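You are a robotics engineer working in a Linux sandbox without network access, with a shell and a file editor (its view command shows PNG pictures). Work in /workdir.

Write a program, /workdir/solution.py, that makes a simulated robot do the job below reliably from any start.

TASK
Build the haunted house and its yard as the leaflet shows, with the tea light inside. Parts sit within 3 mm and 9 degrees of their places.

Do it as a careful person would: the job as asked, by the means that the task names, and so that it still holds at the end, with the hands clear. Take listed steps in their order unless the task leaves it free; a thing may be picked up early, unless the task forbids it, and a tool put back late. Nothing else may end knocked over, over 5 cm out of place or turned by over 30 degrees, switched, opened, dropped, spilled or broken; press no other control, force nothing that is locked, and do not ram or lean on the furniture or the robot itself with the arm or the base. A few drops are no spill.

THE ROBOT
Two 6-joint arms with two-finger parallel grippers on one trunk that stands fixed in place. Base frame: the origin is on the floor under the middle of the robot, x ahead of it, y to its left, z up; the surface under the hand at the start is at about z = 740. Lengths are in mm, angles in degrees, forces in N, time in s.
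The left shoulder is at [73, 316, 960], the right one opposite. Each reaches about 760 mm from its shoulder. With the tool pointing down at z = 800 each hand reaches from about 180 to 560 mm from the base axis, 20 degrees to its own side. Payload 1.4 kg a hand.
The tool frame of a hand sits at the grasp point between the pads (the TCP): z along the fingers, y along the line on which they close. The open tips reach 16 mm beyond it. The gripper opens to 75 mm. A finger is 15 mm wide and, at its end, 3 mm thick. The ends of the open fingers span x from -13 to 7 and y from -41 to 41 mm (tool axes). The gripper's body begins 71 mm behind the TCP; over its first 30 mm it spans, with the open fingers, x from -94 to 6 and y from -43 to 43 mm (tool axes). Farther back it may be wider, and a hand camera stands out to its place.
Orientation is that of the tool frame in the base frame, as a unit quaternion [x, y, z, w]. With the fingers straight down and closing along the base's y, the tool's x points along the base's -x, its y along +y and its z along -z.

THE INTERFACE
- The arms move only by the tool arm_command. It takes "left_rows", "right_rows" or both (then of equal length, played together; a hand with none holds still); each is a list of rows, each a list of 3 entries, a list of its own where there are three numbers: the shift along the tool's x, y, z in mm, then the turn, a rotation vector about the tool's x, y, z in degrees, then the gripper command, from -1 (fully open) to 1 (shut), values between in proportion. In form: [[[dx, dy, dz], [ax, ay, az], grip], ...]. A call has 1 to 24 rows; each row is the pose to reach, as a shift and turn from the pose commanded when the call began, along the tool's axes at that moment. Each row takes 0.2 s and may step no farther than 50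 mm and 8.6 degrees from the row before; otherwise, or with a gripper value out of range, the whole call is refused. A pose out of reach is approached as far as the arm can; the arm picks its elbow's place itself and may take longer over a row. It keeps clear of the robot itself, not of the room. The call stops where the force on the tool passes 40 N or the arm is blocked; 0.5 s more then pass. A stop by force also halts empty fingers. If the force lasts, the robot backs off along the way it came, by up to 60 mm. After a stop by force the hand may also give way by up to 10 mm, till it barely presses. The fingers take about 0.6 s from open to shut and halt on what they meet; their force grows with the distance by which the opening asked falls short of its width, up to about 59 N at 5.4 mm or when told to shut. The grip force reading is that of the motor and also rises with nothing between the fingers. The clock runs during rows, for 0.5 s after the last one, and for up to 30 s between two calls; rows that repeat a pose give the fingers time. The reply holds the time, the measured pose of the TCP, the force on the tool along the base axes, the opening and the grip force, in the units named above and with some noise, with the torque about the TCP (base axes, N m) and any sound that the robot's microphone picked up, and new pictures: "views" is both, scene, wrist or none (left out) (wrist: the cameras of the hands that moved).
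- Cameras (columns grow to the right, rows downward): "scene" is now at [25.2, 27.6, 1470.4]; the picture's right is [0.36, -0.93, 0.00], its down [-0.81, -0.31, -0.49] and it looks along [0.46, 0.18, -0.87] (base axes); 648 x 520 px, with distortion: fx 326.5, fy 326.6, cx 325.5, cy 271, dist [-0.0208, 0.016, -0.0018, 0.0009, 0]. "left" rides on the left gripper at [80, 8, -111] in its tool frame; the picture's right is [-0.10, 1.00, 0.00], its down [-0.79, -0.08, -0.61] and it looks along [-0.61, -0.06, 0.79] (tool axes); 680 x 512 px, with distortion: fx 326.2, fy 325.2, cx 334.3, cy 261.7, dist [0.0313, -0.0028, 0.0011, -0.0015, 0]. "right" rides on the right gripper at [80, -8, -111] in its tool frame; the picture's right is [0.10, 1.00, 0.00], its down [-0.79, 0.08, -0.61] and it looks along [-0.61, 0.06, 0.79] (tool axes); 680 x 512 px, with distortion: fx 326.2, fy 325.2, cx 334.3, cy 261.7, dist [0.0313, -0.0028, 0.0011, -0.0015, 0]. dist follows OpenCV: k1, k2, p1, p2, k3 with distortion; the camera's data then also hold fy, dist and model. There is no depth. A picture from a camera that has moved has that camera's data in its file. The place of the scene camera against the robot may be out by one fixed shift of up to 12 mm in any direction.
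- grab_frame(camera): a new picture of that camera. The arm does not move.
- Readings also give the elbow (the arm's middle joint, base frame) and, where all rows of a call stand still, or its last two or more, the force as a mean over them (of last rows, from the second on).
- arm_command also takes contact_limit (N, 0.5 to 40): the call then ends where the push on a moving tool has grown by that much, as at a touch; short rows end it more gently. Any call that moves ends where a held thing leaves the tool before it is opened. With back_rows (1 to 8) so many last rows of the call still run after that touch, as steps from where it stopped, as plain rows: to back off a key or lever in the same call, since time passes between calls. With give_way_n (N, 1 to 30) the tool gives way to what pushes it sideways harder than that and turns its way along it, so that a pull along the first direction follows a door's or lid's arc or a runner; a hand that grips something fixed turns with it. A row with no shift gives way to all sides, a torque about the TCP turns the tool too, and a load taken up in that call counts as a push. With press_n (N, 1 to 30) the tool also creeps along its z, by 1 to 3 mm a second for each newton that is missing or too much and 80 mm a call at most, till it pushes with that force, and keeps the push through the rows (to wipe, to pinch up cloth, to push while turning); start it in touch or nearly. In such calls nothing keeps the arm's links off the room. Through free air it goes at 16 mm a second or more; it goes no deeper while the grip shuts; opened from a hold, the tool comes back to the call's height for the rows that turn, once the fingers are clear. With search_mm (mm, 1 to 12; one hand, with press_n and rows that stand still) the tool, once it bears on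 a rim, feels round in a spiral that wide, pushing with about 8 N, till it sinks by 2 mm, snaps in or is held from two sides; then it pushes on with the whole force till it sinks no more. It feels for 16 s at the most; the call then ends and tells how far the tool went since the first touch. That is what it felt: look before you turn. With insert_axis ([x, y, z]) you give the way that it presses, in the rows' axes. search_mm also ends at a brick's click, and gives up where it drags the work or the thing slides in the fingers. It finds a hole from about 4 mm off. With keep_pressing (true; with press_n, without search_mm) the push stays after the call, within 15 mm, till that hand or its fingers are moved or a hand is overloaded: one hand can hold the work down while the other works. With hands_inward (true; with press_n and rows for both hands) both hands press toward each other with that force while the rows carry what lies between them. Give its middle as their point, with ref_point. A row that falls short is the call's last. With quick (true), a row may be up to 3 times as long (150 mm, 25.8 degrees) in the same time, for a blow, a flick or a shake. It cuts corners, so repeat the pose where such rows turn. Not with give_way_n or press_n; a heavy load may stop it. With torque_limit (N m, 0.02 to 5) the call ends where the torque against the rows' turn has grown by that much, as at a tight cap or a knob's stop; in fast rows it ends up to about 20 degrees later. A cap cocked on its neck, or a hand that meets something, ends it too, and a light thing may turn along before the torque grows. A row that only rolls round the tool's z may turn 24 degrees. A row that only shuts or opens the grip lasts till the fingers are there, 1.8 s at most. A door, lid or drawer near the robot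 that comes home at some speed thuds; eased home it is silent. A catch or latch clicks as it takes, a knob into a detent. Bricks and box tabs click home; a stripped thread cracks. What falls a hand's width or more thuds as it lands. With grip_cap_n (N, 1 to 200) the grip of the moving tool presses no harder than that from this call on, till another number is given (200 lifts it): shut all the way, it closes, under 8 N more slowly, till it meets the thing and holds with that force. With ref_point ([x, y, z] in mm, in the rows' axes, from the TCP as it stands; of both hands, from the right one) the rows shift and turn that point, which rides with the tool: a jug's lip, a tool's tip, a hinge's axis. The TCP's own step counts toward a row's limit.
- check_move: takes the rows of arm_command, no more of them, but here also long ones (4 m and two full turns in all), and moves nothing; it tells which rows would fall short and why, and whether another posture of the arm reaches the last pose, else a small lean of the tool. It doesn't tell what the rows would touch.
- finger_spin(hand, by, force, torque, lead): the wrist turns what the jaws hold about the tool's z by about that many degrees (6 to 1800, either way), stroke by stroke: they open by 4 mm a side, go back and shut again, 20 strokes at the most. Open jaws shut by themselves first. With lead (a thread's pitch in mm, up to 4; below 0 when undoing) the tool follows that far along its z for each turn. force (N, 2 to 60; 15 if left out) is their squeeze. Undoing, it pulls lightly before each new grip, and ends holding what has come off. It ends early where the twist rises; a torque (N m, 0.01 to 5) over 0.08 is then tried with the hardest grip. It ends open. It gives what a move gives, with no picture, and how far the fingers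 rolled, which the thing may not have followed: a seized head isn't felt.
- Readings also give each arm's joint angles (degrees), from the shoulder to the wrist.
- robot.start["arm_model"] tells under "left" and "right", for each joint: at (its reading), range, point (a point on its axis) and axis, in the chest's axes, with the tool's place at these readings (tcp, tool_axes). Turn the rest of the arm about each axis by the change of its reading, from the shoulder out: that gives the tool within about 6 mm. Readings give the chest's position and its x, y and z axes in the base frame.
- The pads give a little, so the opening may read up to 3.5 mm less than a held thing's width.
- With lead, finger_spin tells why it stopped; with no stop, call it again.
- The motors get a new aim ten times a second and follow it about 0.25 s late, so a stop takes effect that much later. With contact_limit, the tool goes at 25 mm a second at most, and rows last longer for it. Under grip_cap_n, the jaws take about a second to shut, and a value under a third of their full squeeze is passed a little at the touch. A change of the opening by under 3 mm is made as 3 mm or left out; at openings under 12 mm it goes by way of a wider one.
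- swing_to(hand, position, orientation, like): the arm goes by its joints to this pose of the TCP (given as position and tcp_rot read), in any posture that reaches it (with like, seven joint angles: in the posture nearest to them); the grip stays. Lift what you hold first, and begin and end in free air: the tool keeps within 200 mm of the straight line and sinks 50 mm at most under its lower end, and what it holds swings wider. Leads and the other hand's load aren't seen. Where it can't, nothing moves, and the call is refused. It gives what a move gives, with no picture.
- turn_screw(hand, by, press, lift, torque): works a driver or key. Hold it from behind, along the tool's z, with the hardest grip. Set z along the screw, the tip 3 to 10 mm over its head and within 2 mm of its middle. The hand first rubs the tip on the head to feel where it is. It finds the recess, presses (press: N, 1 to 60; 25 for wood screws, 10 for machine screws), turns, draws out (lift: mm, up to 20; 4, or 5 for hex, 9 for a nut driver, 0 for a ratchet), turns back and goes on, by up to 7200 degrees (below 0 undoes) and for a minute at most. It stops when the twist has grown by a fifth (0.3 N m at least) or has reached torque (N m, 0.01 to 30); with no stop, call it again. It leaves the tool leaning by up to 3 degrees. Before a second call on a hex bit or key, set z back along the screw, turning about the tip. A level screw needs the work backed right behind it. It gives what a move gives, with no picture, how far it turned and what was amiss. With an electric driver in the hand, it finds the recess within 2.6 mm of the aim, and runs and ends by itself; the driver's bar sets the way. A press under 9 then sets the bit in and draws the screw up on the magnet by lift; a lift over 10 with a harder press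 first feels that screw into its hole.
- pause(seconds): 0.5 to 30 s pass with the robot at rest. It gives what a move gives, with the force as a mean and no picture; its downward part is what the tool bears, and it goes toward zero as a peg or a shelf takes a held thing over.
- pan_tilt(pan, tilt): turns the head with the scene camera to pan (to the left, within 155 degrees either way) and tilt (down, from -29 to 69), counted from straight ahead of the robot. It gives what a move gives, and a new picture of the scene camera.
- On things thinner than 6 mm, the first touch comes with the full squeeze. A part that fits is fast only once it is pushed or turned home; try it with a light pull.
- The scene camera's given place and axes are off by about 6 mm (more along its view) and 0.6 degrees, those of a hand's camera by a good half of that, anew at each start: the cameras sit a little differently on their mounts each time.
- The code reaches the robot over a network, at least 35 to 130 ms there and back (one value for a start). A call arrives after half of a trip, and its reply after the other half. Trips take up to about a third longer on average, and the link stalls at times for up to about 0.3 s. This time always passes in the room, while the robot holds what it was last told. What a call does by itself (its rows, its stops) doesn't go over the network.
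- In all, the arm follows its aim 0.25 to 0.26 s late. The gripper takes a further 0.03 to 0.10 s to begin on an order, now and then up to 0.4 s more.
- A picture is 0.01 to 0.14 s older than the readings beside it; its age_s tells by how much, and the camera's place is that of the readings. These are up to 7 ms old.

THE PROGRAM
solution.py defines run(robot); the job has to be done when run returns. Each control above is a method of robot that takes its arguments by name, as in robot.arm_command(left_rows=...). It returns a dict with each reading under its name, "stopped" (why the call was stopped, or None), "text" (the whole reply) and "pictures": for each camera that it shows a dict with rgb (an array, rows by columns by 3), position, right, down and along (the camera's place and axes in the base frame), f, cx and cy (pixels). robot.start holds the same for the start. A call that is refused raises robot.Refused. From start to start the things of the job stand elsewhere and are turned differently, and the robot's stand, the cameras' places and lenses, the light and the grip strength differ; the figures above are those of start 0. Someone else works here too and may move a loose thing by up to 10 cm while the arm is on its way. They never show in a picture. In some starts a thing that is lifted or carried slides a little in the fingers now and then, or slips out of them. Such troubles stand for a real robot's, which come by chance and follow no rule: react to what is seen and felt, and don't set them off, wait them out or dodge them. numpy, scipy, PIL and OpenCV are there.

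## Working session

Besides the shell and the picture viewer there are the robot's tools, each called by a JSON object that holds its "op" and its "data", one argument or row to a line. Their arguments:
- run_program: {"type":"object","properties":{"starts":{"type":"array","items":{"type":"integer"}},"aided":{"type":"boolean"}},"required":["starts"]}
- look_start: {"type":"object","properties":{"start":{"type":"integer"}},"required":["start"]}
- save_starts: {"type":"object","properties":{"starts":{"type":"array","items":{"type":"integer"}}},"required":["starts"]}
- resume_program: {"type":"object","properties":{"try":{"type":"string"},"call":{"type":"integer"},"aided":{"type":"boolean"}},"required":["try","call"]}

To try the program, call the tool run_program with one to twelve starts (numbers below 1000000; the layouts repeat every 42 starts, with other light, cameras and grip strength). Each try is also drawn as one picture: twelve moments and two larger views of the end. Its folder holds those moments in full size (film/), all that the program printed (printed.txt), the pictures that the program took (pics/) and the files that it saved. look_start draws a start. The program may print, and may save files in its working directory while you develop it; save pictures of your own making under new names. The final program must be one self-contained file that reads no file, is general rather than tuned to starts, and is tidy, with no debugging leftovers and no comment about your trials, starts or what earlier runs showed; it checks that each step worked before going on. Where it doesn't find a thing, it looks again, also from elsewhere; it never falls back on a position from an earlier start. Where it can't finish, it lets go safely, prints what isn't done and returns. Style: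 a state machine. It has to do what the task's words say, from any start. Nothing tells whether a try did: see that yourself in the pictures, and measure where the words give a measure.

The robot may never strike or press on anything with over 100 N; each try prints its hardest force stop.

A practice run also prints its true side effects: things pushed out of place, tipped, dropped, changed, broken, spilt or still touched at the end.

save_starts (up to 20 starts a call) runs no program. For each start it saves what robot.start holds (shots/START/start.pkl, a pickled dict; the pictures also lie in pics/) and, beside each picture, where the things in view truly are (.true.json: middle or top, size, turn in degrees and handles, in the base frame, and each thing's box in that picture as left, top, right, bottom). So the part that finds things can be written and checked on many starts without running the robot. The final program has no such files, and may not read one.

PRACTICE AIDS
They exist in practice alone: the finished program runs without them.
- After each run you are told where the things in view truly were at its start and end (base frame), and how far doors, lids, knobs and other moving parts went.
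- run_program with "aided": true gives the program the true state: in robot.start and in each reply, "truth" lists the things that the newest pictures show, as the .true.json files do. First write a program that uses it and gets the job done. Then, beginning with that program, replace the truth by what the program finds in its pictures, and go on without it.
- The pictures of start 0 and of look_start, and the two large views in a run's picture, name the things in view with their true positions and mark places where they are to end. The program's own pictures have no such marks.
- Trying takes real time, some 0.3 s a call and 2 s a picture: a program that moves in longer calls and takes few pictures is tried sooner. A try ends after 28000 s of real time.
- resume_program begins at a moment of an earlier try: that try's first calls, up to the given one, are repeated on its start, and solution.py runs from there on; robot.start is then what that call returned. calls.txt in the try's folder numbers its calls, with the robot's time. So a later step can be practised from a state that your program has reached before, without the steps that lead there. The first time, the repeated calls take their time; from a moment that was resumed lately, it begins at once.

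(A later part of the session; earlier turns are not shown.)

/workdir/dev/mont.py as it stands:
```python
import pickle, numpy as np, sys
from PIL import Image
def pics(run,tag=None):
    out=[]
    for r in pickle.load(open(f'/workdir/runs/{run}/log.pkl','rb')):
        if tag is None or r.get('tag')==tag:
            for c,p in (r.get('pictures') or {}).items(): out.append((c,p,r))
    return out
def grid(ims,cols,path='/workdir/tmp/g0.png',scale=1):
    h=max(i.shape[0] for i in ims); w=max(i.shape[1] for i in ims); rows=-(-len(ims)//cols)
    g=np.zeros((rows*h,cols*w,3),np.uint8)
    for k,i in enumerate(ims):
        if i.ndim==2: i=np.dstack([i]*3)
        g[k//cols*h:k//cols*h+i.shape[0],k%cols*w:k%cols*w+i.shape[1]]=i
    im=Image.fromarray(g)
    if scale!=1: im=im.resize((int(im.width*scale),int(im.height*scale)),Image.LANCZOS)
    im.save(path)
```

```bash
cd /workdir/dev; awk '/PLAN ghost/,/PLAN left fence/' /workdir/runs/050_start751/log.txt | grep -E "hop|INSERT|PRINT|drawn|GLANCE|SOUND| ghost: (ok|NO)" | cut -c1-160 | head -90
```

```text
 840.8 #502   hop ghost right grasp 17 cost 5.7 to stop base [70.0 -96.0]
 849.3 #505       r ghost: NO sh 0.28 am 31 su 0 d [-0.0 -0.2 0.0 0.1 -0.0 0.0]
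 851.6 #507       r ghost: NO sh 0.35 am 47 su 1 d [-0.1 -0.4 0.0 -0.1 -0.0 0.1]
 855.8 #510     drawn ghost True
 864.7 #513       l ghost: NO sh 0.40 am 24 su 2 d [-0.0 1.1 -0.0 0.2 0.7 0.0]
 864.7 #514       r ghost: ok sh 0.54 am 53 su 4 d [1.4 -0.5 0.2 -0.3 -1.0 -0.3]
 869.5 #516       l ghost: NO sh 0.28 am 21 su 12 d [2.5 -0.5 3.1 -0.1 -0.2 0.1]
 869.5 #517       r ghost: ok sh 0.52 am 51 su 1 d [0.4 0.0 0.1 -0.0 -0.5 -0.1]
 872.9 #521       l ghost: NO sh 0.41 am 25 su 12 d [3.5 -0.5 3.0 -0.3 -0.9 0.3]
 872.9 #521       r ghost: ok sh 0.63 am 61 su 7 d [0.0 -2.3 0.0 -2.5 -0.0 0.6]
 872.9 #521   GLANCE land ghost aim [0.0 -2.0] read [-0.3 -1.4 0.7] seen [-0.7 1.0 -0.0] state [-0.7 -1.1 8.1 13.6 0.0 0.7]
 879.2 #528       l ghost: NO sh 0.44 am 26 su 9 d [2.9 -0.8 2.6 -0.5 -0.5 0.4]
 879.2 #528       r ghost: NO sh 0.43 am 42 su 0 d [0.0 -0.5 0.0 -0.6 -0.0 -0.0]
 879.2 #528   GLANCE land ghost aim [0.4 -4.1] read [-0.4 -1.9 0.7] seen [-0.3 -2.9 0.9] state [-0.3 2.8 9.1 16.1 0.0 -0.1]
 882.7 #531       l ghost: NO sh 0.33 am 18 su 5 d [1.8 -0.1 2.1 -0.2 0.0 0.0]
 882.7 #531       r ghost: NO sh 0.46 am 45 su 2 d [0.3 0.9 0.3 1.3 -0.3 -0.0]
 882.7 #531   GLANCE hook ghost aim [0.4 -4.1] read [0.6 3.0 -0.5] seen [1.2 1.1 -0.6] state [1.2 -1.2 7.6 15.6 -0.0 -0.5]
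 886.5 #534       l ghost: NO sh 0.24 am 18 su 6 d [1.7 -1.9 0.7 -1.4 -0.4 0.3]
 886.5 #534       r ghost: NO sh 0.43 am 36 su 12 d [-0.0 -3.2 -0.1 -3.3 0.0 0.2]
 886.5 #534   GLANCE press_home ghost aim [0.4 -4.1] read [-0.8 4.3 -2.5] seen [-0.4 3.6 -1.5] state [-0.4 -3.6 6.2 0.4 -0.1 -0.3]
 890.6 #537       l ghost: NO sh 0.25 am 17 su 13 d [1.1 -2.9 -0.3 -1.8 0.3 -0.1]
 890.6 #537       r ghost: ok sh 0.51 am 43 su 6 d [0.1 -2.1 0.1 -2.1 -0.1 0.9]
 890.6 #537   GLANCE press_home ghost aim [0.4 -4.1] read [-1.1 2.8 -2.5] seen [0.1 3.3 -2.1] state [0.1 -3.3 5.5 -2.1 -0.1 1.1]
 894.7 #540       l ghost: NO sh 0.29 am 19 su 7 d [1.9 -2.0 0.8 -1.4 -0.4 0.0]
 894.7 #540       r ghost: ok sh 0.55 am 44 su 8 d [0.0 -2.5 0.0 -2.6 -0.1 0.9]
 894.7 #540   GLANCE press_home ghost aim [0.4 -4.1] read [-2.0 1.6 -6.7] seen [-1.8 3.4 -6.5] state [-1.8 -3.4 1.1 -2.8 0.3 1.0]
 894.7 #540   INSERT ghost right slot manner -1 FAIL 25s
 898.2 #542     drawn ghost True
 900.3 #544       l ghost: NO sh 0.34 am 25 su 11 d [5.3 -0.1 3.2 -0.0 -1.7 0.1]
 900.3 #545       r ghost: NO sh 0.41 am 40 su 1 d [0.8 -0.0 0.5 -0.0 -1.1 -0.1]
 904.5 #547       l ghost: NO sh 0.49 am 29 su 9 d [4.1 -0.3 3.3 -0.1 -1.4 0.1]
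 904.5 #548       r ghost: NO sh 0.40 am 40 su 1 d [1.0 -0.0 0.8 -0.0 -1.2 -0.0]
 912.4 #551       l ghost: ok sh 0.61 am 31 su 8 d [3.1 0.7 3.0 -0.1 -0.7 0.1]
 912.4 #552       r ghost: NO sh 0.41 am 41 su 1 d [-0.8 -0.0 0.5 0.0 -0.1 -0.0]
 917.8 #558       l ghost: ok sh 0.53 am 26 su 0 d [0.3 0.4 -0.0 0.3 -0.2 0.1]
 917.8 #558       r ghost: NO sh 0.46 am 46 su 2 d [-1.2 0.3 0.5 0.4 0.1 -0.3]
 917.8 #558   GLANCE land ghost aim [0.4 -4.1] read [0.6 -3.9 3.5] seen [0.3 -3.8 3.5] state [0.3 3.7 11.8 16.3 -0.1 0.0]
 921.1 #562       l ghost: ok sh 0.53 am 27 su 0 d [0.2 0.4 -0.4 0.3 -0.2 0.1]
 921.1 #562       r ghost: NO sh 0.44 am 44 su 3 d [-0.1 0.2 -0.1 0.6 0.5 -0.7]
 921.1 #562   GLANCE land ghost aim [0.3 -2.7] read [0.0 -3.2 3.1] seen [0.1 -3.7 3.2] state [0.1 3.6 11.5 16.4 -0.2 -0.2]
 924.3 #566       l ghost: ok sh 0.57 am 28 su 0 d [0.3 0.4 0.1 0.1 0.2 -0.0]
 924.3 #566       r ghost: NO sh 0.43 am 43 su 3 d [-1.7 0.2 0.6 0.4 0.7 -0.7]
 924.3 #566   GLANCE land ghost aim [0.1 -1.6] read [0.1 -2.3 3.1] seen [0.0 -1.9 3.9] state [0.0 1.8 12.2 16.4 0.1 0.1]
 928.9 #571       l ghost: ok sh 0.53 am 26 su 0 d [0.3 0.6 -0.0 0.4 -0.0 0.1]
 928.9 #571       r ghost: NO sh 0.42 am 42 su 3 d [-1.4 0.4 0.7 0.6 0.1 -0.5]
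 928.9 #571   GLANCE land ghost aim [0.1 -1.9] read [-1.3 -0.6 2.6] seen [-1.0 -1.0 3.5] state [-1.0 1.0 11.8 16.5 0.1 -0.2]
 928.9 #571   INSERT ghost right slot manner -1 FAIL 16s
 931.0 #572     drawn ghost True
 939.0 #575       l ghost: ok sh 0.63 am 22 su 5 d [-0.3 -1.4 -1.2 -0.2 -0.4 -0.1]
 939.0 #576       r ghost: NO sh 0.39 am 40 su 3 d [-1.5 -0.0 1.6 -0.0 -0.1 -0.0]
 944.1 #582       l ghost: ok sh 0.85 am 30 su 2 d [-2.6 -0.5 5.3 -0.4 8.0 -0.1]
 944.1 #582       r ghost: ok sh 0.61 am 62 su 28 d [17.4 0.2 -12.9 -0.3 2.6 -0.7]
 944.1 #582   GLANCE land ghost aim [0.4 -2.2] read [0.1 -0.4 1.6] seen [13.0 -4.4 -7.7] state [13.0 4.3 0.6 15.4 10.5 0.8]
 949.4 #588       l ghost: ok sh 0.79 am 28 su 2 d [5.1 -0.1 6.3 -0.2 0.7 -0.2]
 949.4 #588       r ghost: ok sh 0.62 am 69 su 20 d [11.5 -0.1 -13.4 -0.5 1.0 -0.5]
 949.4 #588   GLANCE land ghost aim [-4.5 0.2] read [-4.6 -0.1 1.1] seen [11.5 -2.6 -5.2] state [11.5 2.5 3.0 15.4 1.8 -0.5]
 952.7 #592       l ghost: ok sh 0.82 am 28 su 2 d [6.9 0.6 5.8 0.5 -0.8 0.0]
 952.7 #592       r ghost: ok sh 0.61 am 70 su 12 d [10.2 0.4 -12.7 0.2 0.4 -0.6]
 952.7 #592   GLANCE land ghost aim [-4.5 0.5] read [-3.0 0.5 1.1] seen [13.7 -2.9 -4.7] state [13.7 2.8 3.5 16.7 -0.6 -0.6]
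 955.7 #596       l ghost: ok sh 0.89 am 31 su 2 d [-2.3 0.0 4.3 0.3 8.8 0.1]
 955.7 #596       r ghost: NO sh 0.46 am 48 su 3 d [-1.2 0.6 0.6 0.8 -0.0 -0.4]
 955.7 #596   GLANCE land ghost aim [-4.5 1.2] read [-3.2 2.4 0.4] seen [-5.8 2.4 4.8] state [-5.8 -2.5 13.1 16.2 8.5 1.4]
 955.7 #596   INSERT ghost right slot manner -1 FAIL 17s
 958.0 #597     drawn ghost True
 959.0 #598 PRINT fit: the ghost does not go in
 964.6 #601       l ghost: ok sh 0.53 am 16 su 2 d [3.0 0.1 0.7 -0.0 -2.3 0.0]
 964.6 #602       r ghost: NO sh 0.28 am 29 su 0 d [-0.0 -0.0 0.2 -0.0 -0.4 -0.0]
 968.0 #606       l ghost: NO sh 0.42 am 20 su 1 d [0.1 0.0 0.1 -0.3 1.0 -0.1]
 968.0 #606       r ghost: ok sh 0.62 am 64 su 7 d [0.0 -2.4 0.1 -2.4 -0.2 1.0]
 968.0 #606   GLANCE land ghost aim [0.0 -2.0] read [-0.3 -0.8 2.6] seen [-0.4 1.9 2.1] state [-0.5 -2.0 10.2 13.8 -0.5 1.1]
 973.4 #612       l ghost: NO sh 0.43 am 20 su 4 d [0.1 0.2 0.9 -0.2 1.7 -0.1]
 973.4 #612       r ghost: ok sh 0.62 am 65 su 7 d [0.1 -2.3 0.0 -2.4 -0.1 1.0]
 973.4 #612   GLANCE land ghost aim [0.3 -4.6] read [-0.2 -3.9 3.2] seen [-0.7 -1.5 2.6] state [-0.8 1.4 10.8 13.5 -0.2 0.9]
 976.9 #616       l ghost: NO sh 0.35 am 16 su 3 d [-0.0 -0.0 0.8 -0.3 1.5 -0.1]
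 976.9 #616       r ghost: ok sh 0.62 am 65 su 7 d [0.0 -2.4 0.1 -2.4 -0.2 1.0]
 976.9 #616   GLANCE land ghost aim [0.7 -4.8] read [0.0 -4.1 3.1] seen [-0.8 -1.6 2.6] state [-0.8 1.6 10.7 13.6 -0.3 1.0]
 980.5 #620       l ghost: NO sh 0.44 am 20 su 3 d [-0.2 -0.0 0.7 -0.3 1.8 -0.1]
 980.5 #620       r ghost: ok sh 0.62 am 64 su 7 d [0.0 -2.3 0.0 -2.5 -0.2 0.9]
 980.5 #620   GLANCE land ghost aim [1.0 -4.9] read [0.5 -4.0 3.2] seen [-0.1 -1.5 2.4] state [-0.2 1.4 10.6 13.7 -0.3 1.0]
 984.3 #623       l ghost: NO sh 0.37 am 17 su 1 d [0.8 0.7 -0.4 0.3 0.1 -0.3]
 984.3 #623       r ghost: ok sh 0.52 am 54 su 9 d [0.0 -2.7 0.1 -2.7 -0.3 0.9]
 984.3 #623   GLANCE hook ghost aim [1.0 -4.9] read [0.3 1.7 2.3] seen [-0.1 2.7 1.8] state [-0.2 -2.7 10.0 13.1 -0.2 0.8]
 984.3 #623   INSERT ghost right slot manner -1 FAIL 20s
 986.6 #624     drawn ghost True
 987.6 #626       l ghost: NO sh 0.41 am 12 su 0 d [0.7 0.0 -0.3 0.0 -0.8 0.0]
 987.6 #627       r ghost: NO sh 0.30 am 31 su 6 d [-1.9 -0.1 1.9 -0.1 -0.5 -0.1]
 991.8 #629       l ghost: NO sh 0.34 am 19 su 2 d [1.1 0.5 -1.1 0.1 0.1 0.1]
 991.8 #630       r ghost: NO sh 0.32 am 33 su 10 d [-1.4 -0.1 2.7 -0.0 -1.8 -0.1]
 997.3 #632       l ghost: NO sh 0.30 am 25 su 1 d [0.4 0.0 0.8 0.0 0.7 0.0]
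 997.3 #633       r ghost: NO sh 0.38 am 39 su 9 d [-1.5 -0.1 2.6 -0.0 -1.7 -0.1]
```

```bash
cd /workdir/dev; python3 show.py 050_start751 507 513 514 540
```

```text
(no output)
```

View /workdir/tmp/g0.png

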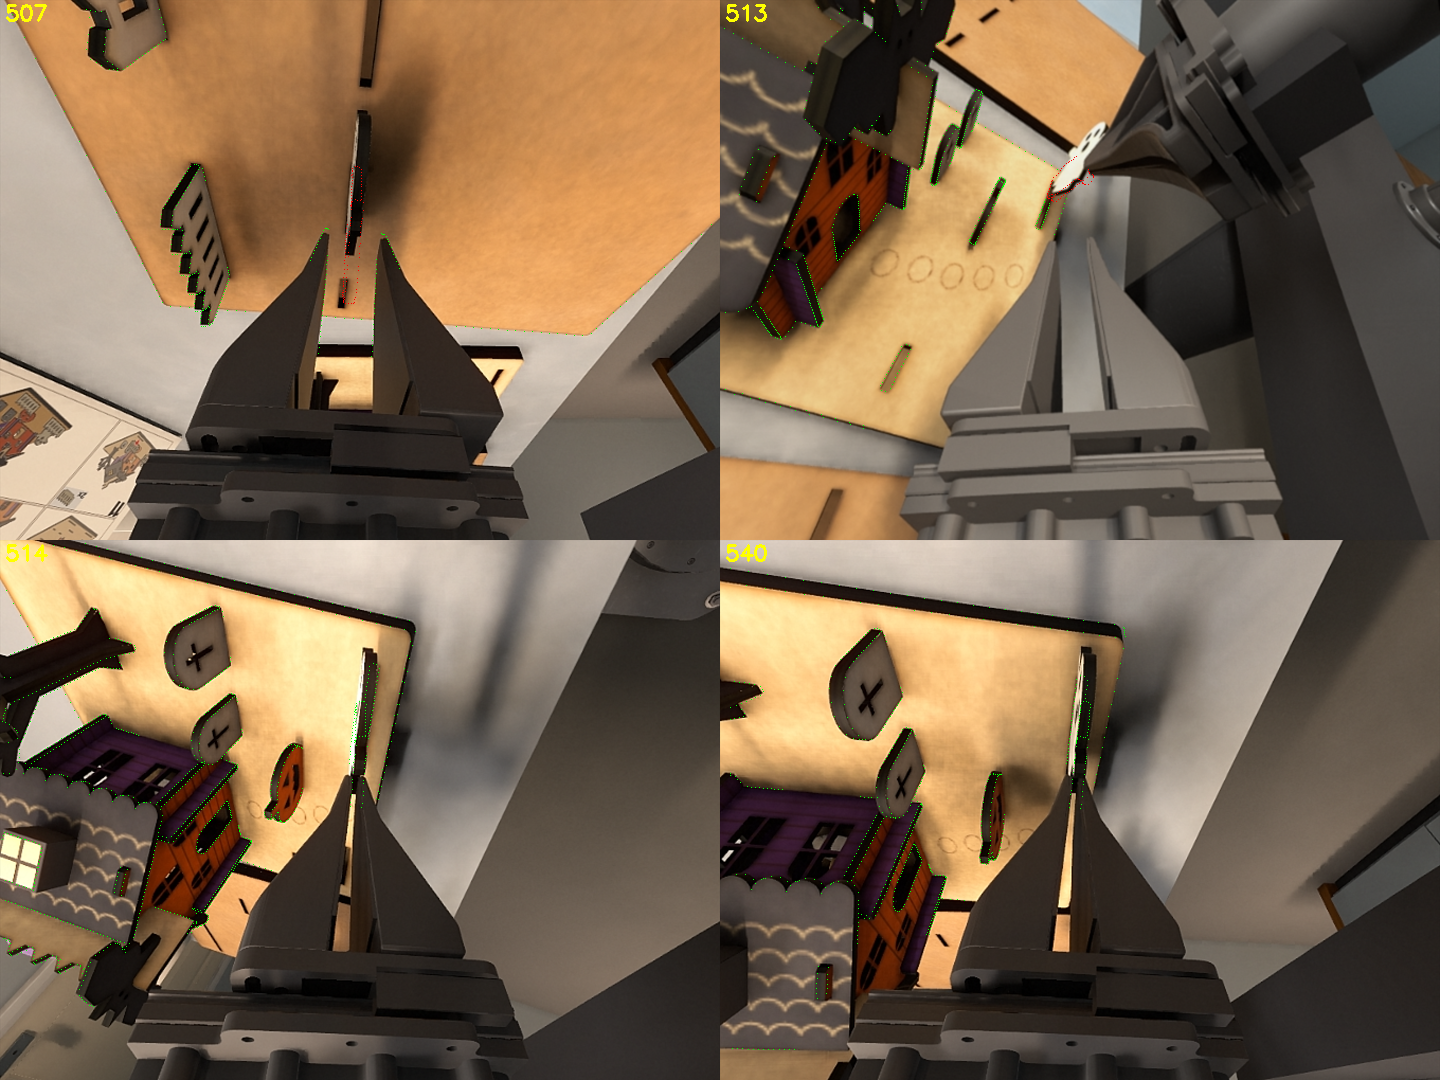

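```bash
cd /workdir/dev; grep -E "hop|right rack: (ok|NO)" /workdir/runs/050_start751/log.txt | awk '$1>560' | cut -c1-120 | head -24; python3 show.py 050_start751 505:ghost $(grep -E "r right rack: (ok|NO)" /workdir/runs/050_start751/log.txt | awk '$1>600 && $1<840 {gsub("#","",$2); print $2":ghost"}' | uniq | awk 'NR%2==1' | head -5)
```

```text
 560.8 #307   hop bat left grasp 15 cost 1.0 to place
 590.5 #331   hop forked tree left grasp 44 cost 0.2 to place
 642.8 #366   hop tall tree left grasp 42 cost 1.0 to place
 691.8 #396   hop left gravestone right grasp 53 cost 1.1 to place
 696.0 #398       r right rack: ok sh 0.69 am 225 su 7 d [-0.7 -0.8 0.6 -0.2 0.2 0.1]
 699.3 #401       r right rack: ok sh 0.58 am 204 su 10 d [0.6 -0.2 0.5 -0.1 -0.0 -0.3]
 729.2 #422   hop right gravestone right grasp 19 cost 0.2 to place
 733.8 #424       r right rack: ok sh 0.82 am 487 su 3 d [-0.9 0.3 0.6 0.1 0.2 0.1]
 737.4 #427       r right rack: ok sh 0.78 am 456 su 8 d [0.1 0.4 0.5 -0.1 0.1 0.1]
 761.9 #447   hop pumpkin right grasp 17 cost 5.0 to stop base [70.0 -96.0]
 766.1 #449       r right rack: ok sh 0.90 am 492 su 3 d [-0.6 -0.0 0.6 0.0 0.1 -0.0]
 770.3 #453       r right rack: ok sh 0.85 am 385 su 6 d [-0.5 -0.7 -0.1 -0.1 -0.0 0.2]
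 796.3 #471   hop pumpkin left grasp 14 cost 0.0 to place
 840.8 #502   hop ghost right grasp 17 cost 5.7 to stop base [70.0 -96.0]
 849.3 #505       r right rack: ok sh 0.97 am 307 su 4 d [-0.3 0.0 0.7 0.0 0.1 -0.1]
 851.6 #507       r right rack: ok sh 0.87 am 297 su 1 d [-0.4 0.1 0.1 0.0 0.1 0.0]
1042.4 #668   hop left fence right grasp 23 cost 1.7 to place
1046.0 #670       r right rack: ok sh 0.96 am 108 su 7 d [0.0 -0.8 -0.0 -0.0 0.1 0.2]
1049.2 #673       r right rack: ok sh 0.88 am 147 su 4 d [0.4 0.5 0.2 0.1 0.0 -0.1]
1088.4 #702   hop right fence right grasp 17 cost 0.0 to place
1093.7 #704       r right rack: ok sh 1.00 am 193 su 2 d [-0.4 -0.3 0.3 -0.0 0.0 0.1]
1097.0 #707       r right rack: ok sh 0.96 am 160 su 2 d [0.2 0.3 0.4 0.0 -0.0 -0.1]Traceback (most recent call last):
  File "/workdir/dev/show.py", line 16, in <module>
    P=np.concatenate([m[0] for m in marks if crop[0]=='a' or crop[0] in m[2]]); c=(P.min(0)+P.max(0))/2; w=int(max(np.ptp(P[:,0]),np.ptp(P[:,1])*4/3)*1.3+70); x,y=int(c[0]-w/2),int(c[1]-w*3/8)
ValueError: need at least one array to concatenate
```

View /workdir/tmp/g0.png

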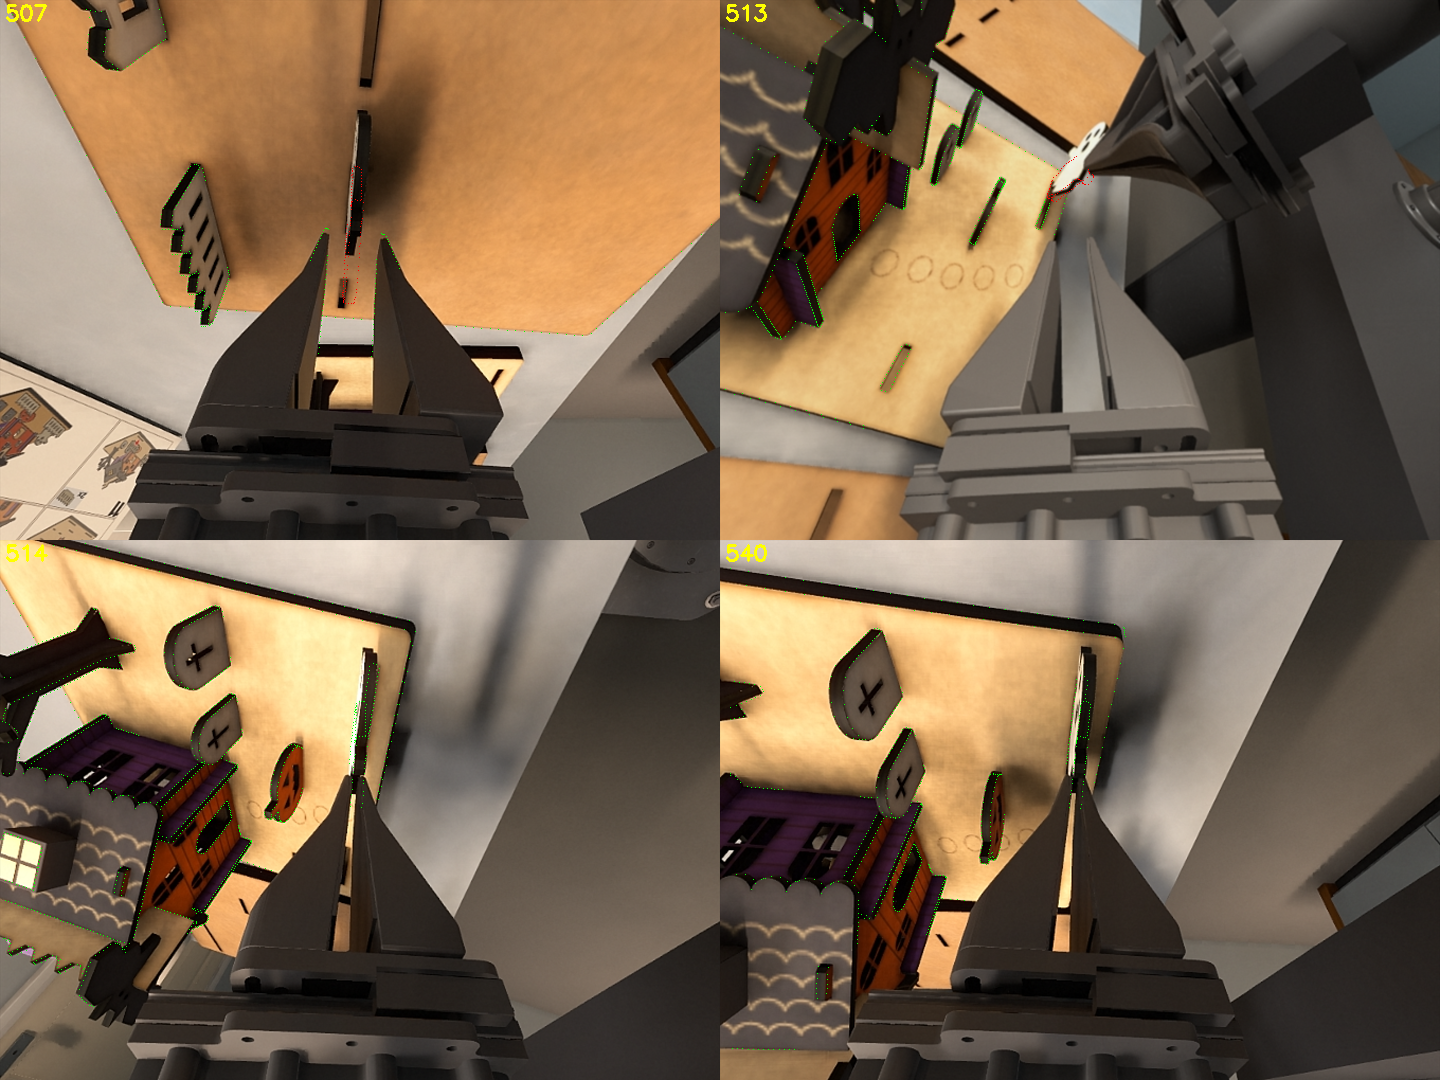

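```bash
cd /workdir/dev; cat show.py | head -14; grep -E "right rack: (ok|NO)" /workdir/runs/050_start751/log.txt | awk '$1<560' | cut -c1-90; python3 show.py 050_start751 398 424 505:ghost 449
```

```text
"""show.py RUN_DIR_PREFIX n[:x,y,w] ... : the program's pictures with the fitted edges"""
import sys,cv2,glob,pickle,re,numpy as np
from mont import grid
run=sorted(glob.glob(f'/workdir/runs/{sys.argv[1]}'))[-1]
calls=[l.split() for l in open(run+'/calls.txt')]
pics=sorted(glob.glob(run+'/pics/*.png'),key=lambda p:int(p.split('/')[-1].split('_')[0]))
ims=[]
for a in sys.argv[2:]:
    if '=' in a: continue
    n,*crop=a.split(':'); n=int(n)
    try: cam,marks=pickle.load(open(f'{run}/fit_{n:04d}.pkl','rb'))
    except FileNotFoundError: marks=[]
    G=[int(c[0]) for c in calls if c[-1] in('grab_frame','pan_tilt')]; f=pics[G.index(n)-len(G)]
    im=cv2.imread(f)[...,::-1]
   4.8 #3       s right rack: ok sh 0.86 am 324 su 11 d [30.8 0.4 5.8 -0.1 -0.5 3.3]
  13.4 #5       l right rack: ok sh 0.97 am 521 su 2 d [-0.3 0.6 0.4 -0.0 -0.1 -0.1]
  16.0 #7       l right rack: ok sh 0.91 am 498 su 1 d [-0.3 -0.0 0.3 -0.0 -0.1 0.0]
  19.0 #9       l right rack: ok sh 0.93 am 314 su 2 d [-0.4 -0.0 0.7 -0.0 -0.1 -0.0]
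  21.2 #11       l right rack: ok sh 0.97 am 357 su 1 d [0.2 0.1 0.1 -0.0 -0.0 0.0]
  28.2 #14       r right rack: ok sh 0.95 am 303 su 1 d [0.0 -0.1 0.5 -0.0 -0.1 -0.0]
  30.6 #16       r right rack: ok sh 0.69 am 184 su 11 d [-0.8 0.4 0.1 0.0 -0.0 0.1]
  37.3 #20       r right rack: ok sh 1.00 am 21 su 7 d [-0.6 -0.2 -0.1 0.0 0.0 -0.1]
  40.9 #22       r right rack: ok sh 0.94 am 59 su 8 d [1.2 -2.8 1.2 -0.5 -0.2 -0.2]
  50.6 #24       r right rack: ok sh 0.93 am 134 su 4 d [-0.4 0.3 -0.8 0.0 0.1 0.0]
  55.8 #26       r right rack: ok sh 0.86 am 308 su 15 d [-0.2 2.1 -0.2 0.1 -0.1 0.1]
 137.9 #41       l right rack: ok sh 0.81 am 336 su 6 d [1.1 -4.3 2.1 0.1 -0.6 0.3]
 141.4 #44       l right rack: ok sh 0.70 am 197 su 22 d [1.9 -1.9 0.2 -0.1 -0.1 -0.4]
 283.4 #122       r right rack: ok sh 0.72 am 434 su 17 d [2.0 3.1 0.1 0.3 -0.2 -0.1]
 287.8 #126       r right rack: ok sh 0.77 am 401 su 3 d [-0.3 1.3 0.3 0.2 0.1 0.1]
 298.9 #135       r right rack: ok sh 0.77 am 435 su 2 d [-1.0 0.2 0.3 0.0 -0.0 1.6]
 301.7 #137       r right rack: NO sh 0.45 am 149 su 7 d [0.6 -0.0 0.8 -0.2 -0.2 -0.4]
 309.6 #140       l right rack: ok sh 0.93 am 233 su 23 d [2.3 0.3 2.2 -0.0 -0.4 0.1]
 464.7 #245       l right rack: ok sh 0.61 am 353 su 4 d [0.6 -0.3 0.9 -0.0 -0.1 0.0]
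 467.2 #247       l right rack: ok sh 0.63 am 222 su 1 d [0.0 -0.3 0.2 -0.0 0.0 -0.0]
 517.5 #276       l right rack: ok sh 0.59 am 272 su 3 d [0.6 0.7 0.5 0.1 -0.0 0.0]
 520.0 #278       l right rack: ok sh 0.63 am 134 su 1 d [0.3 0.2 0.2 0.0 -0.0 -0.1]
```

View /workdir/tmp/g0.png

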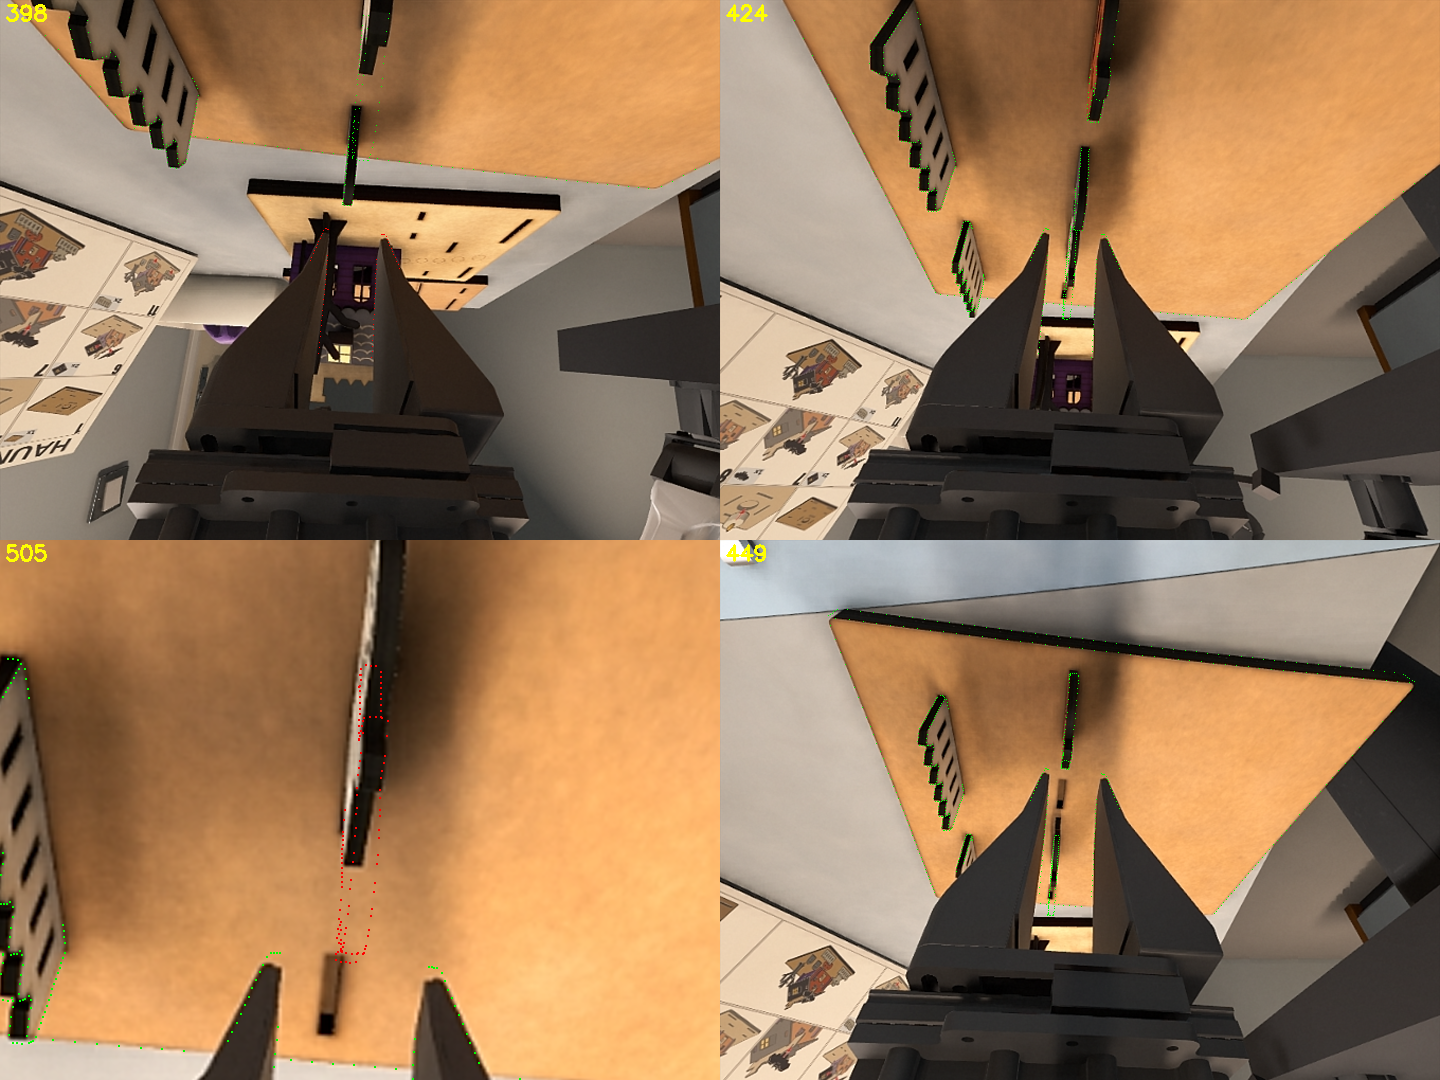

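```bash
cd /workdir/dev; grep -E "hop|drag<|INSERT" /workdir/runs/050_start751/log.txt | awk '$1<340' | cut -c1-120;  python3 show.py 050_start751 26 41 44 122
```

```text
  95.9 #32     l drag<arrange rows 8 lag [-19.4 -1.5 -2.1] w 47.8 F [-1.5 1.3 -0.3] 
  97.1 #33     l drag<arrange rows 3 lag [-19.3 -1.6 -2.0] w 47.8 F [4.3 -0.7 -0.6] 
 101.2 #38   hop tea light left grasp 49 cost 4.0 to place
 165.0 #60   INSERT tea light left recess manner 1 OK 7s
 169.6 #65   hop left wall left grasp 14 cost 0.1 to place
 213.7 #87   INSERT left wall left slot manner 1 OK 11s
 218.8 #92   hop right wall left grasp 14 cost 0.0 to place
 264.1 #115   INSERT right wall left slot manner 1 OK 12s
 293.3 #130     r drag<arrange rows 7 lag [-20.9 -2.9 -2.7] w 3.4 F [8.0 1.6 0.2] 
 294.5 #131     r drag<arrange rows 3 lag [-15.2 -0.4 -2.6] w 3.4 F [-1.9 -1.8 0.0] 
 309.6 #140   hop window gable left grasp 44 cost 0.2 to place
```

View /workdir/tmp/g0.png

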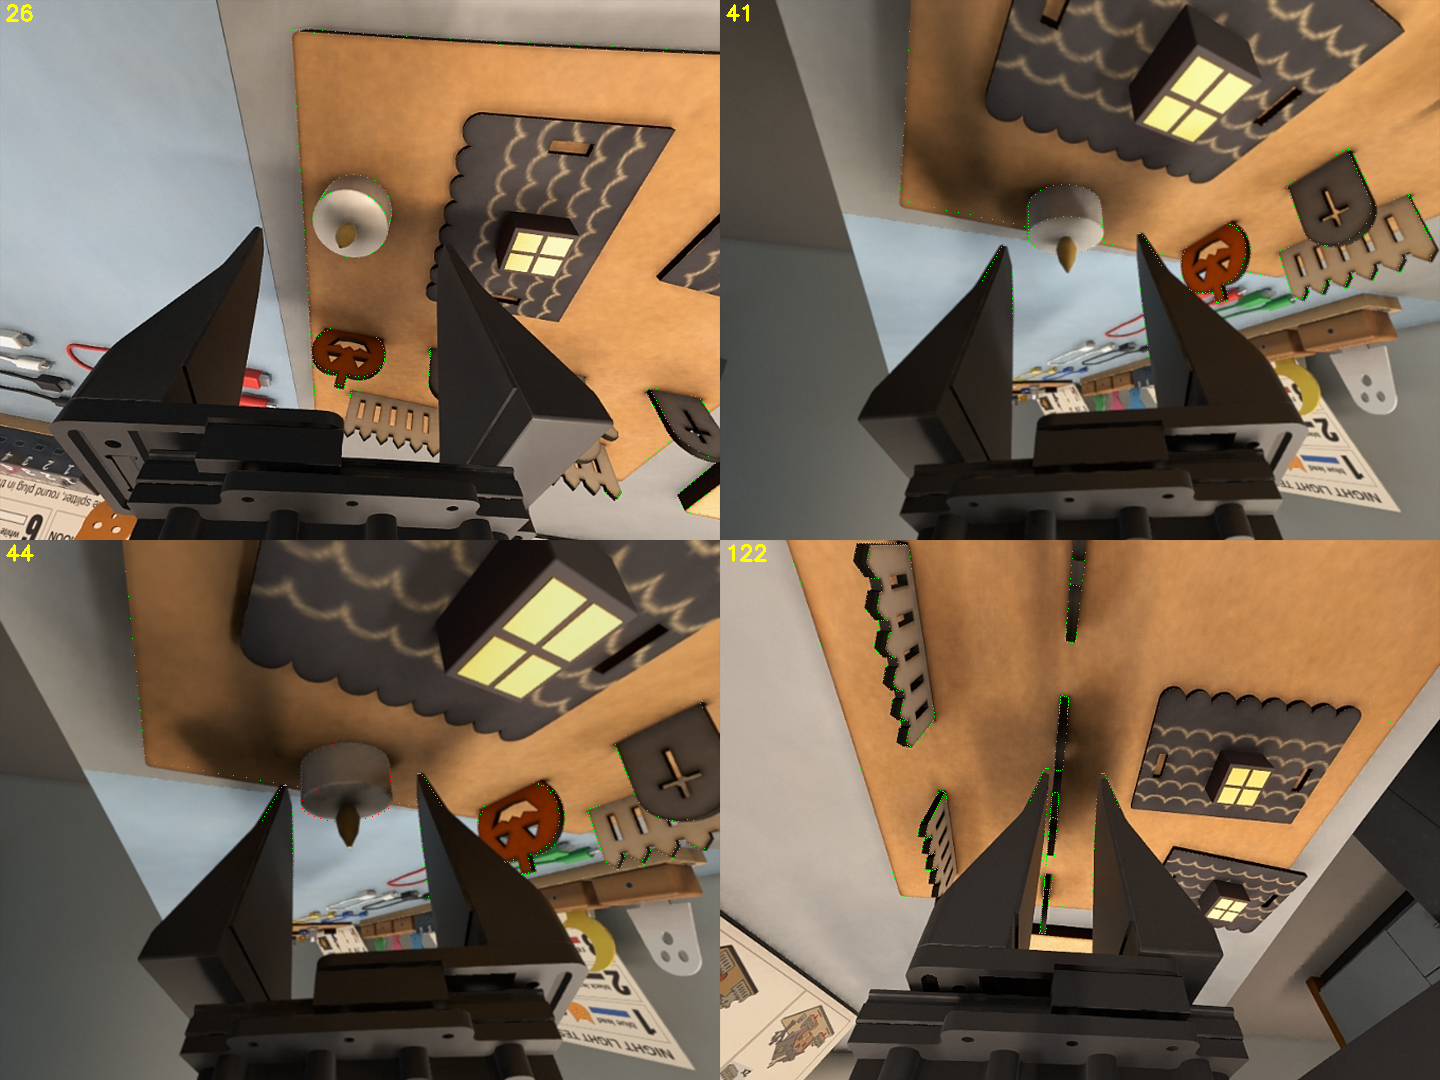

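```bash
cd /workdir/dev; awk '$2=="#120",$2=="#141"' /workdir/runs/050_start751/log.txt | grep -v "#[0-9]*  *(" | grep -vE "  at (base|left rack|tea)|fingers" | cut -c1-130 | head -50;  python3 show.py 050_start751 126 135 137 140
```

```text
 269.2 #120     strayed [] of ['left roof board', 'right roof board']
 269.2 #120   at right rack [430.9 -108.2 752.1] yaw -91.6 tilt 0.0
 269.2 #120   at left roof board [361.3 -121.9 747.4] yaw 88.5 tilt 1.6
 269.2 #120   at right roof board [334.1 -17.0 753.4] yaw 80.3 tilt 0.1
 269.2 #120 PLAN window gable cpu 129
 269.2 #120 ARRANGE window gable cpu 140
 283.4 #121     r travel<go rows 11 lag [3.1 -0.5 1.0] w 21.0 F [-2.2 -1.1 0.2] 
 283.4 #122       r right rack: ok sh 0.72 am 434 su 17 d [2.0 3.1 0.1 0.3 -0.2 -0.1]
 283.4 #122       r right gravestone: ok sh 0.92 am 39 su 1 d [0.4 -0.0 -0.1 -0.1 0.0 0.0]
 285.0 #123     r slide<settle rows 2 lag [2.5 -1.0 -0.1] w 21.0 F [-4.3 -1.1 -0.5] 
 286.0 #124     r slide<settle rows 2 lag [1.7 -0.6 -0.2] w 21.0 F [-2.7 -2.3 -0.2] 
 287.8 #125     r slide<take_hold rows 6 lag [-1.0 -0.4 -2.7] w 21.0 F [-0.4 -0.1 2.5] 
 287.8 #126       r right rack: ok sh 0.77 am 401 su 3 d [-0.3 1.3 0.3 0.2 0.1 0.1]
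 287.8 #126       r right gravestone: ok sh 0.91 am 63 su 1 d [-0.1 -0.1 -0.1 -0.2 0.0 -0.0]
 289.1 #127     r slide<settle rows 2 lag [1.5 -0.4 -1.0] w 21.0 F [-2.7 -0.7 -0.9] 
 290.1 #128     r slide<settle rows 2 lag [0.2 0.4 -0.9] w 21.0 F [-8.8 -4.1 1.8] 
 291.3 #129     r jaws<take_hold rows 2 lag [-0.0 -0.2 -1.2] w 3.2 F [-0.5 -0.3 -0.5] 
 293.3 #130     r drag<arrange rows 7 lag [-20.9 -2.9 -2.7] w 3.4 F [8.0 1.6 0.2] 
 294.5 #131     r drag<arrange rows 3 lag [-15.2 -0.4 -2.6] w 3.4 F [-1.9 -1.8 0.0] 
 295.5 #132     r relax<let_go rows 2 lag [-1.4 0.2 0.3] w 3.2 F [-4.9 -2.1 0.2] 
 296.7 #133     r jaws<let_go rows 2 lag [-0.6 0.7 0.4] w 13.2 F [2.3 1.0 0.0] 
 298.9 #134     r slide<withdraw rows 7 lag [0.9 -0.2 2.2] w 13.2 F [-0.5 0.3 -1.7] 
 298.9 #135       r right rack: ok sh 0.77 am 435 su 2 d [-1.0 0.2 0.3 0.0 -0.0 1.6]
 298.9 #135       r right gravestone: ok sh 0.89 am 44 su 1 d [0.3 0.0 -0.0 -0.1 0.0 -0.1]
 298.9 #135   at right rack [403.1 -114.2 752.0] yaw -100.3 tilt 0.0
 298.9 #135   at left roof board [330.1 -114.6 747.3] yaw 78.4 tilt 1.5
 298.9 #135   at right roof board [321.9 -6.6 753.4] yaw 70.2 tilt 0.1
 298.9 #135 EXAMINE window gable cpu 141
 301.7 #136     r travel<go rows 8 lag [-0.6 0.6 -3.4] w 13.2 F [5.0 4.0 0.0] 
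 301.7 #137       r base: ok sh 0.89 am 31 su 0 d [0.1 -0.2 -0.2 -0.1 -0.0 -0.1]
 301.7 #137       r right rack: NO sh 0.45 am 149 su 7 d [0.6 -0.0 0.8 -0.2 -0.2 -0.4]
 301.7 #137       r left roof board: ok sh 0.77 am 267 su 3 d [8.5 2.4 1.1 -0.2 -1.3 1.3]
 301.7 #137       r left roof board: ok sh 0.80 am 262 su 2 d [0.2 -0.0 2.0 0.1 -0.0 -0.1]
 307.1 #138     r travel<park rows 16 lag [0.2 0.6 0.2] w 13.2 F [6.5 -0.5 4.8] 
 309.6 #139     l travel<go rows 9 lag [-0.9 -1.1 -2.4] w 13.2 F [1.1 -0.7 0.2] 
 309.6 #140       l base: ok sh 0.76 am 102 su 1 d [-0.9 -0.6 0.4 -0.1 0.1 -0.0]
 309.6 #140       l right rack: ok sh 0.93 am 233 su 23 d [2.3 0.3 2.2 -0.0 -0.4 0.1]
 309.6 #140       l right roof board: ok sh 0.75 am 206 su 1 d [-3.0 2.2 0.4 0.3 -0.3 1.7]
 309.6 #140       l right roof board: ok sh 0.75 am 207 su 0 d [-0.0 0.0 0.9 0.3 -0.2 0.0]
 309.6 #140   at right rack [402.9 -115.2 752.1] yaw -100.2 tilt 0.0
 309.6 #140   at left roof board [332.7 -114.4 753.7] yaw -100.3 tilt 0.1
 309.6 #140   at right roof board [318.8 -8.7 752.8] yaw 71.8 tilt 0.3
 309.6 #140 PLAN window gable cpu 144
 309.6 #140   hop window gable left grasp 44 cost 0.2 to place
 309.6 #140 PICK window gable cpu 145
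 315.1 #141     l travel<go rows 15 lag [0.2 -0.2 -2.5] w 21.2 F [-4.0 -1.1 -0.3] 
```

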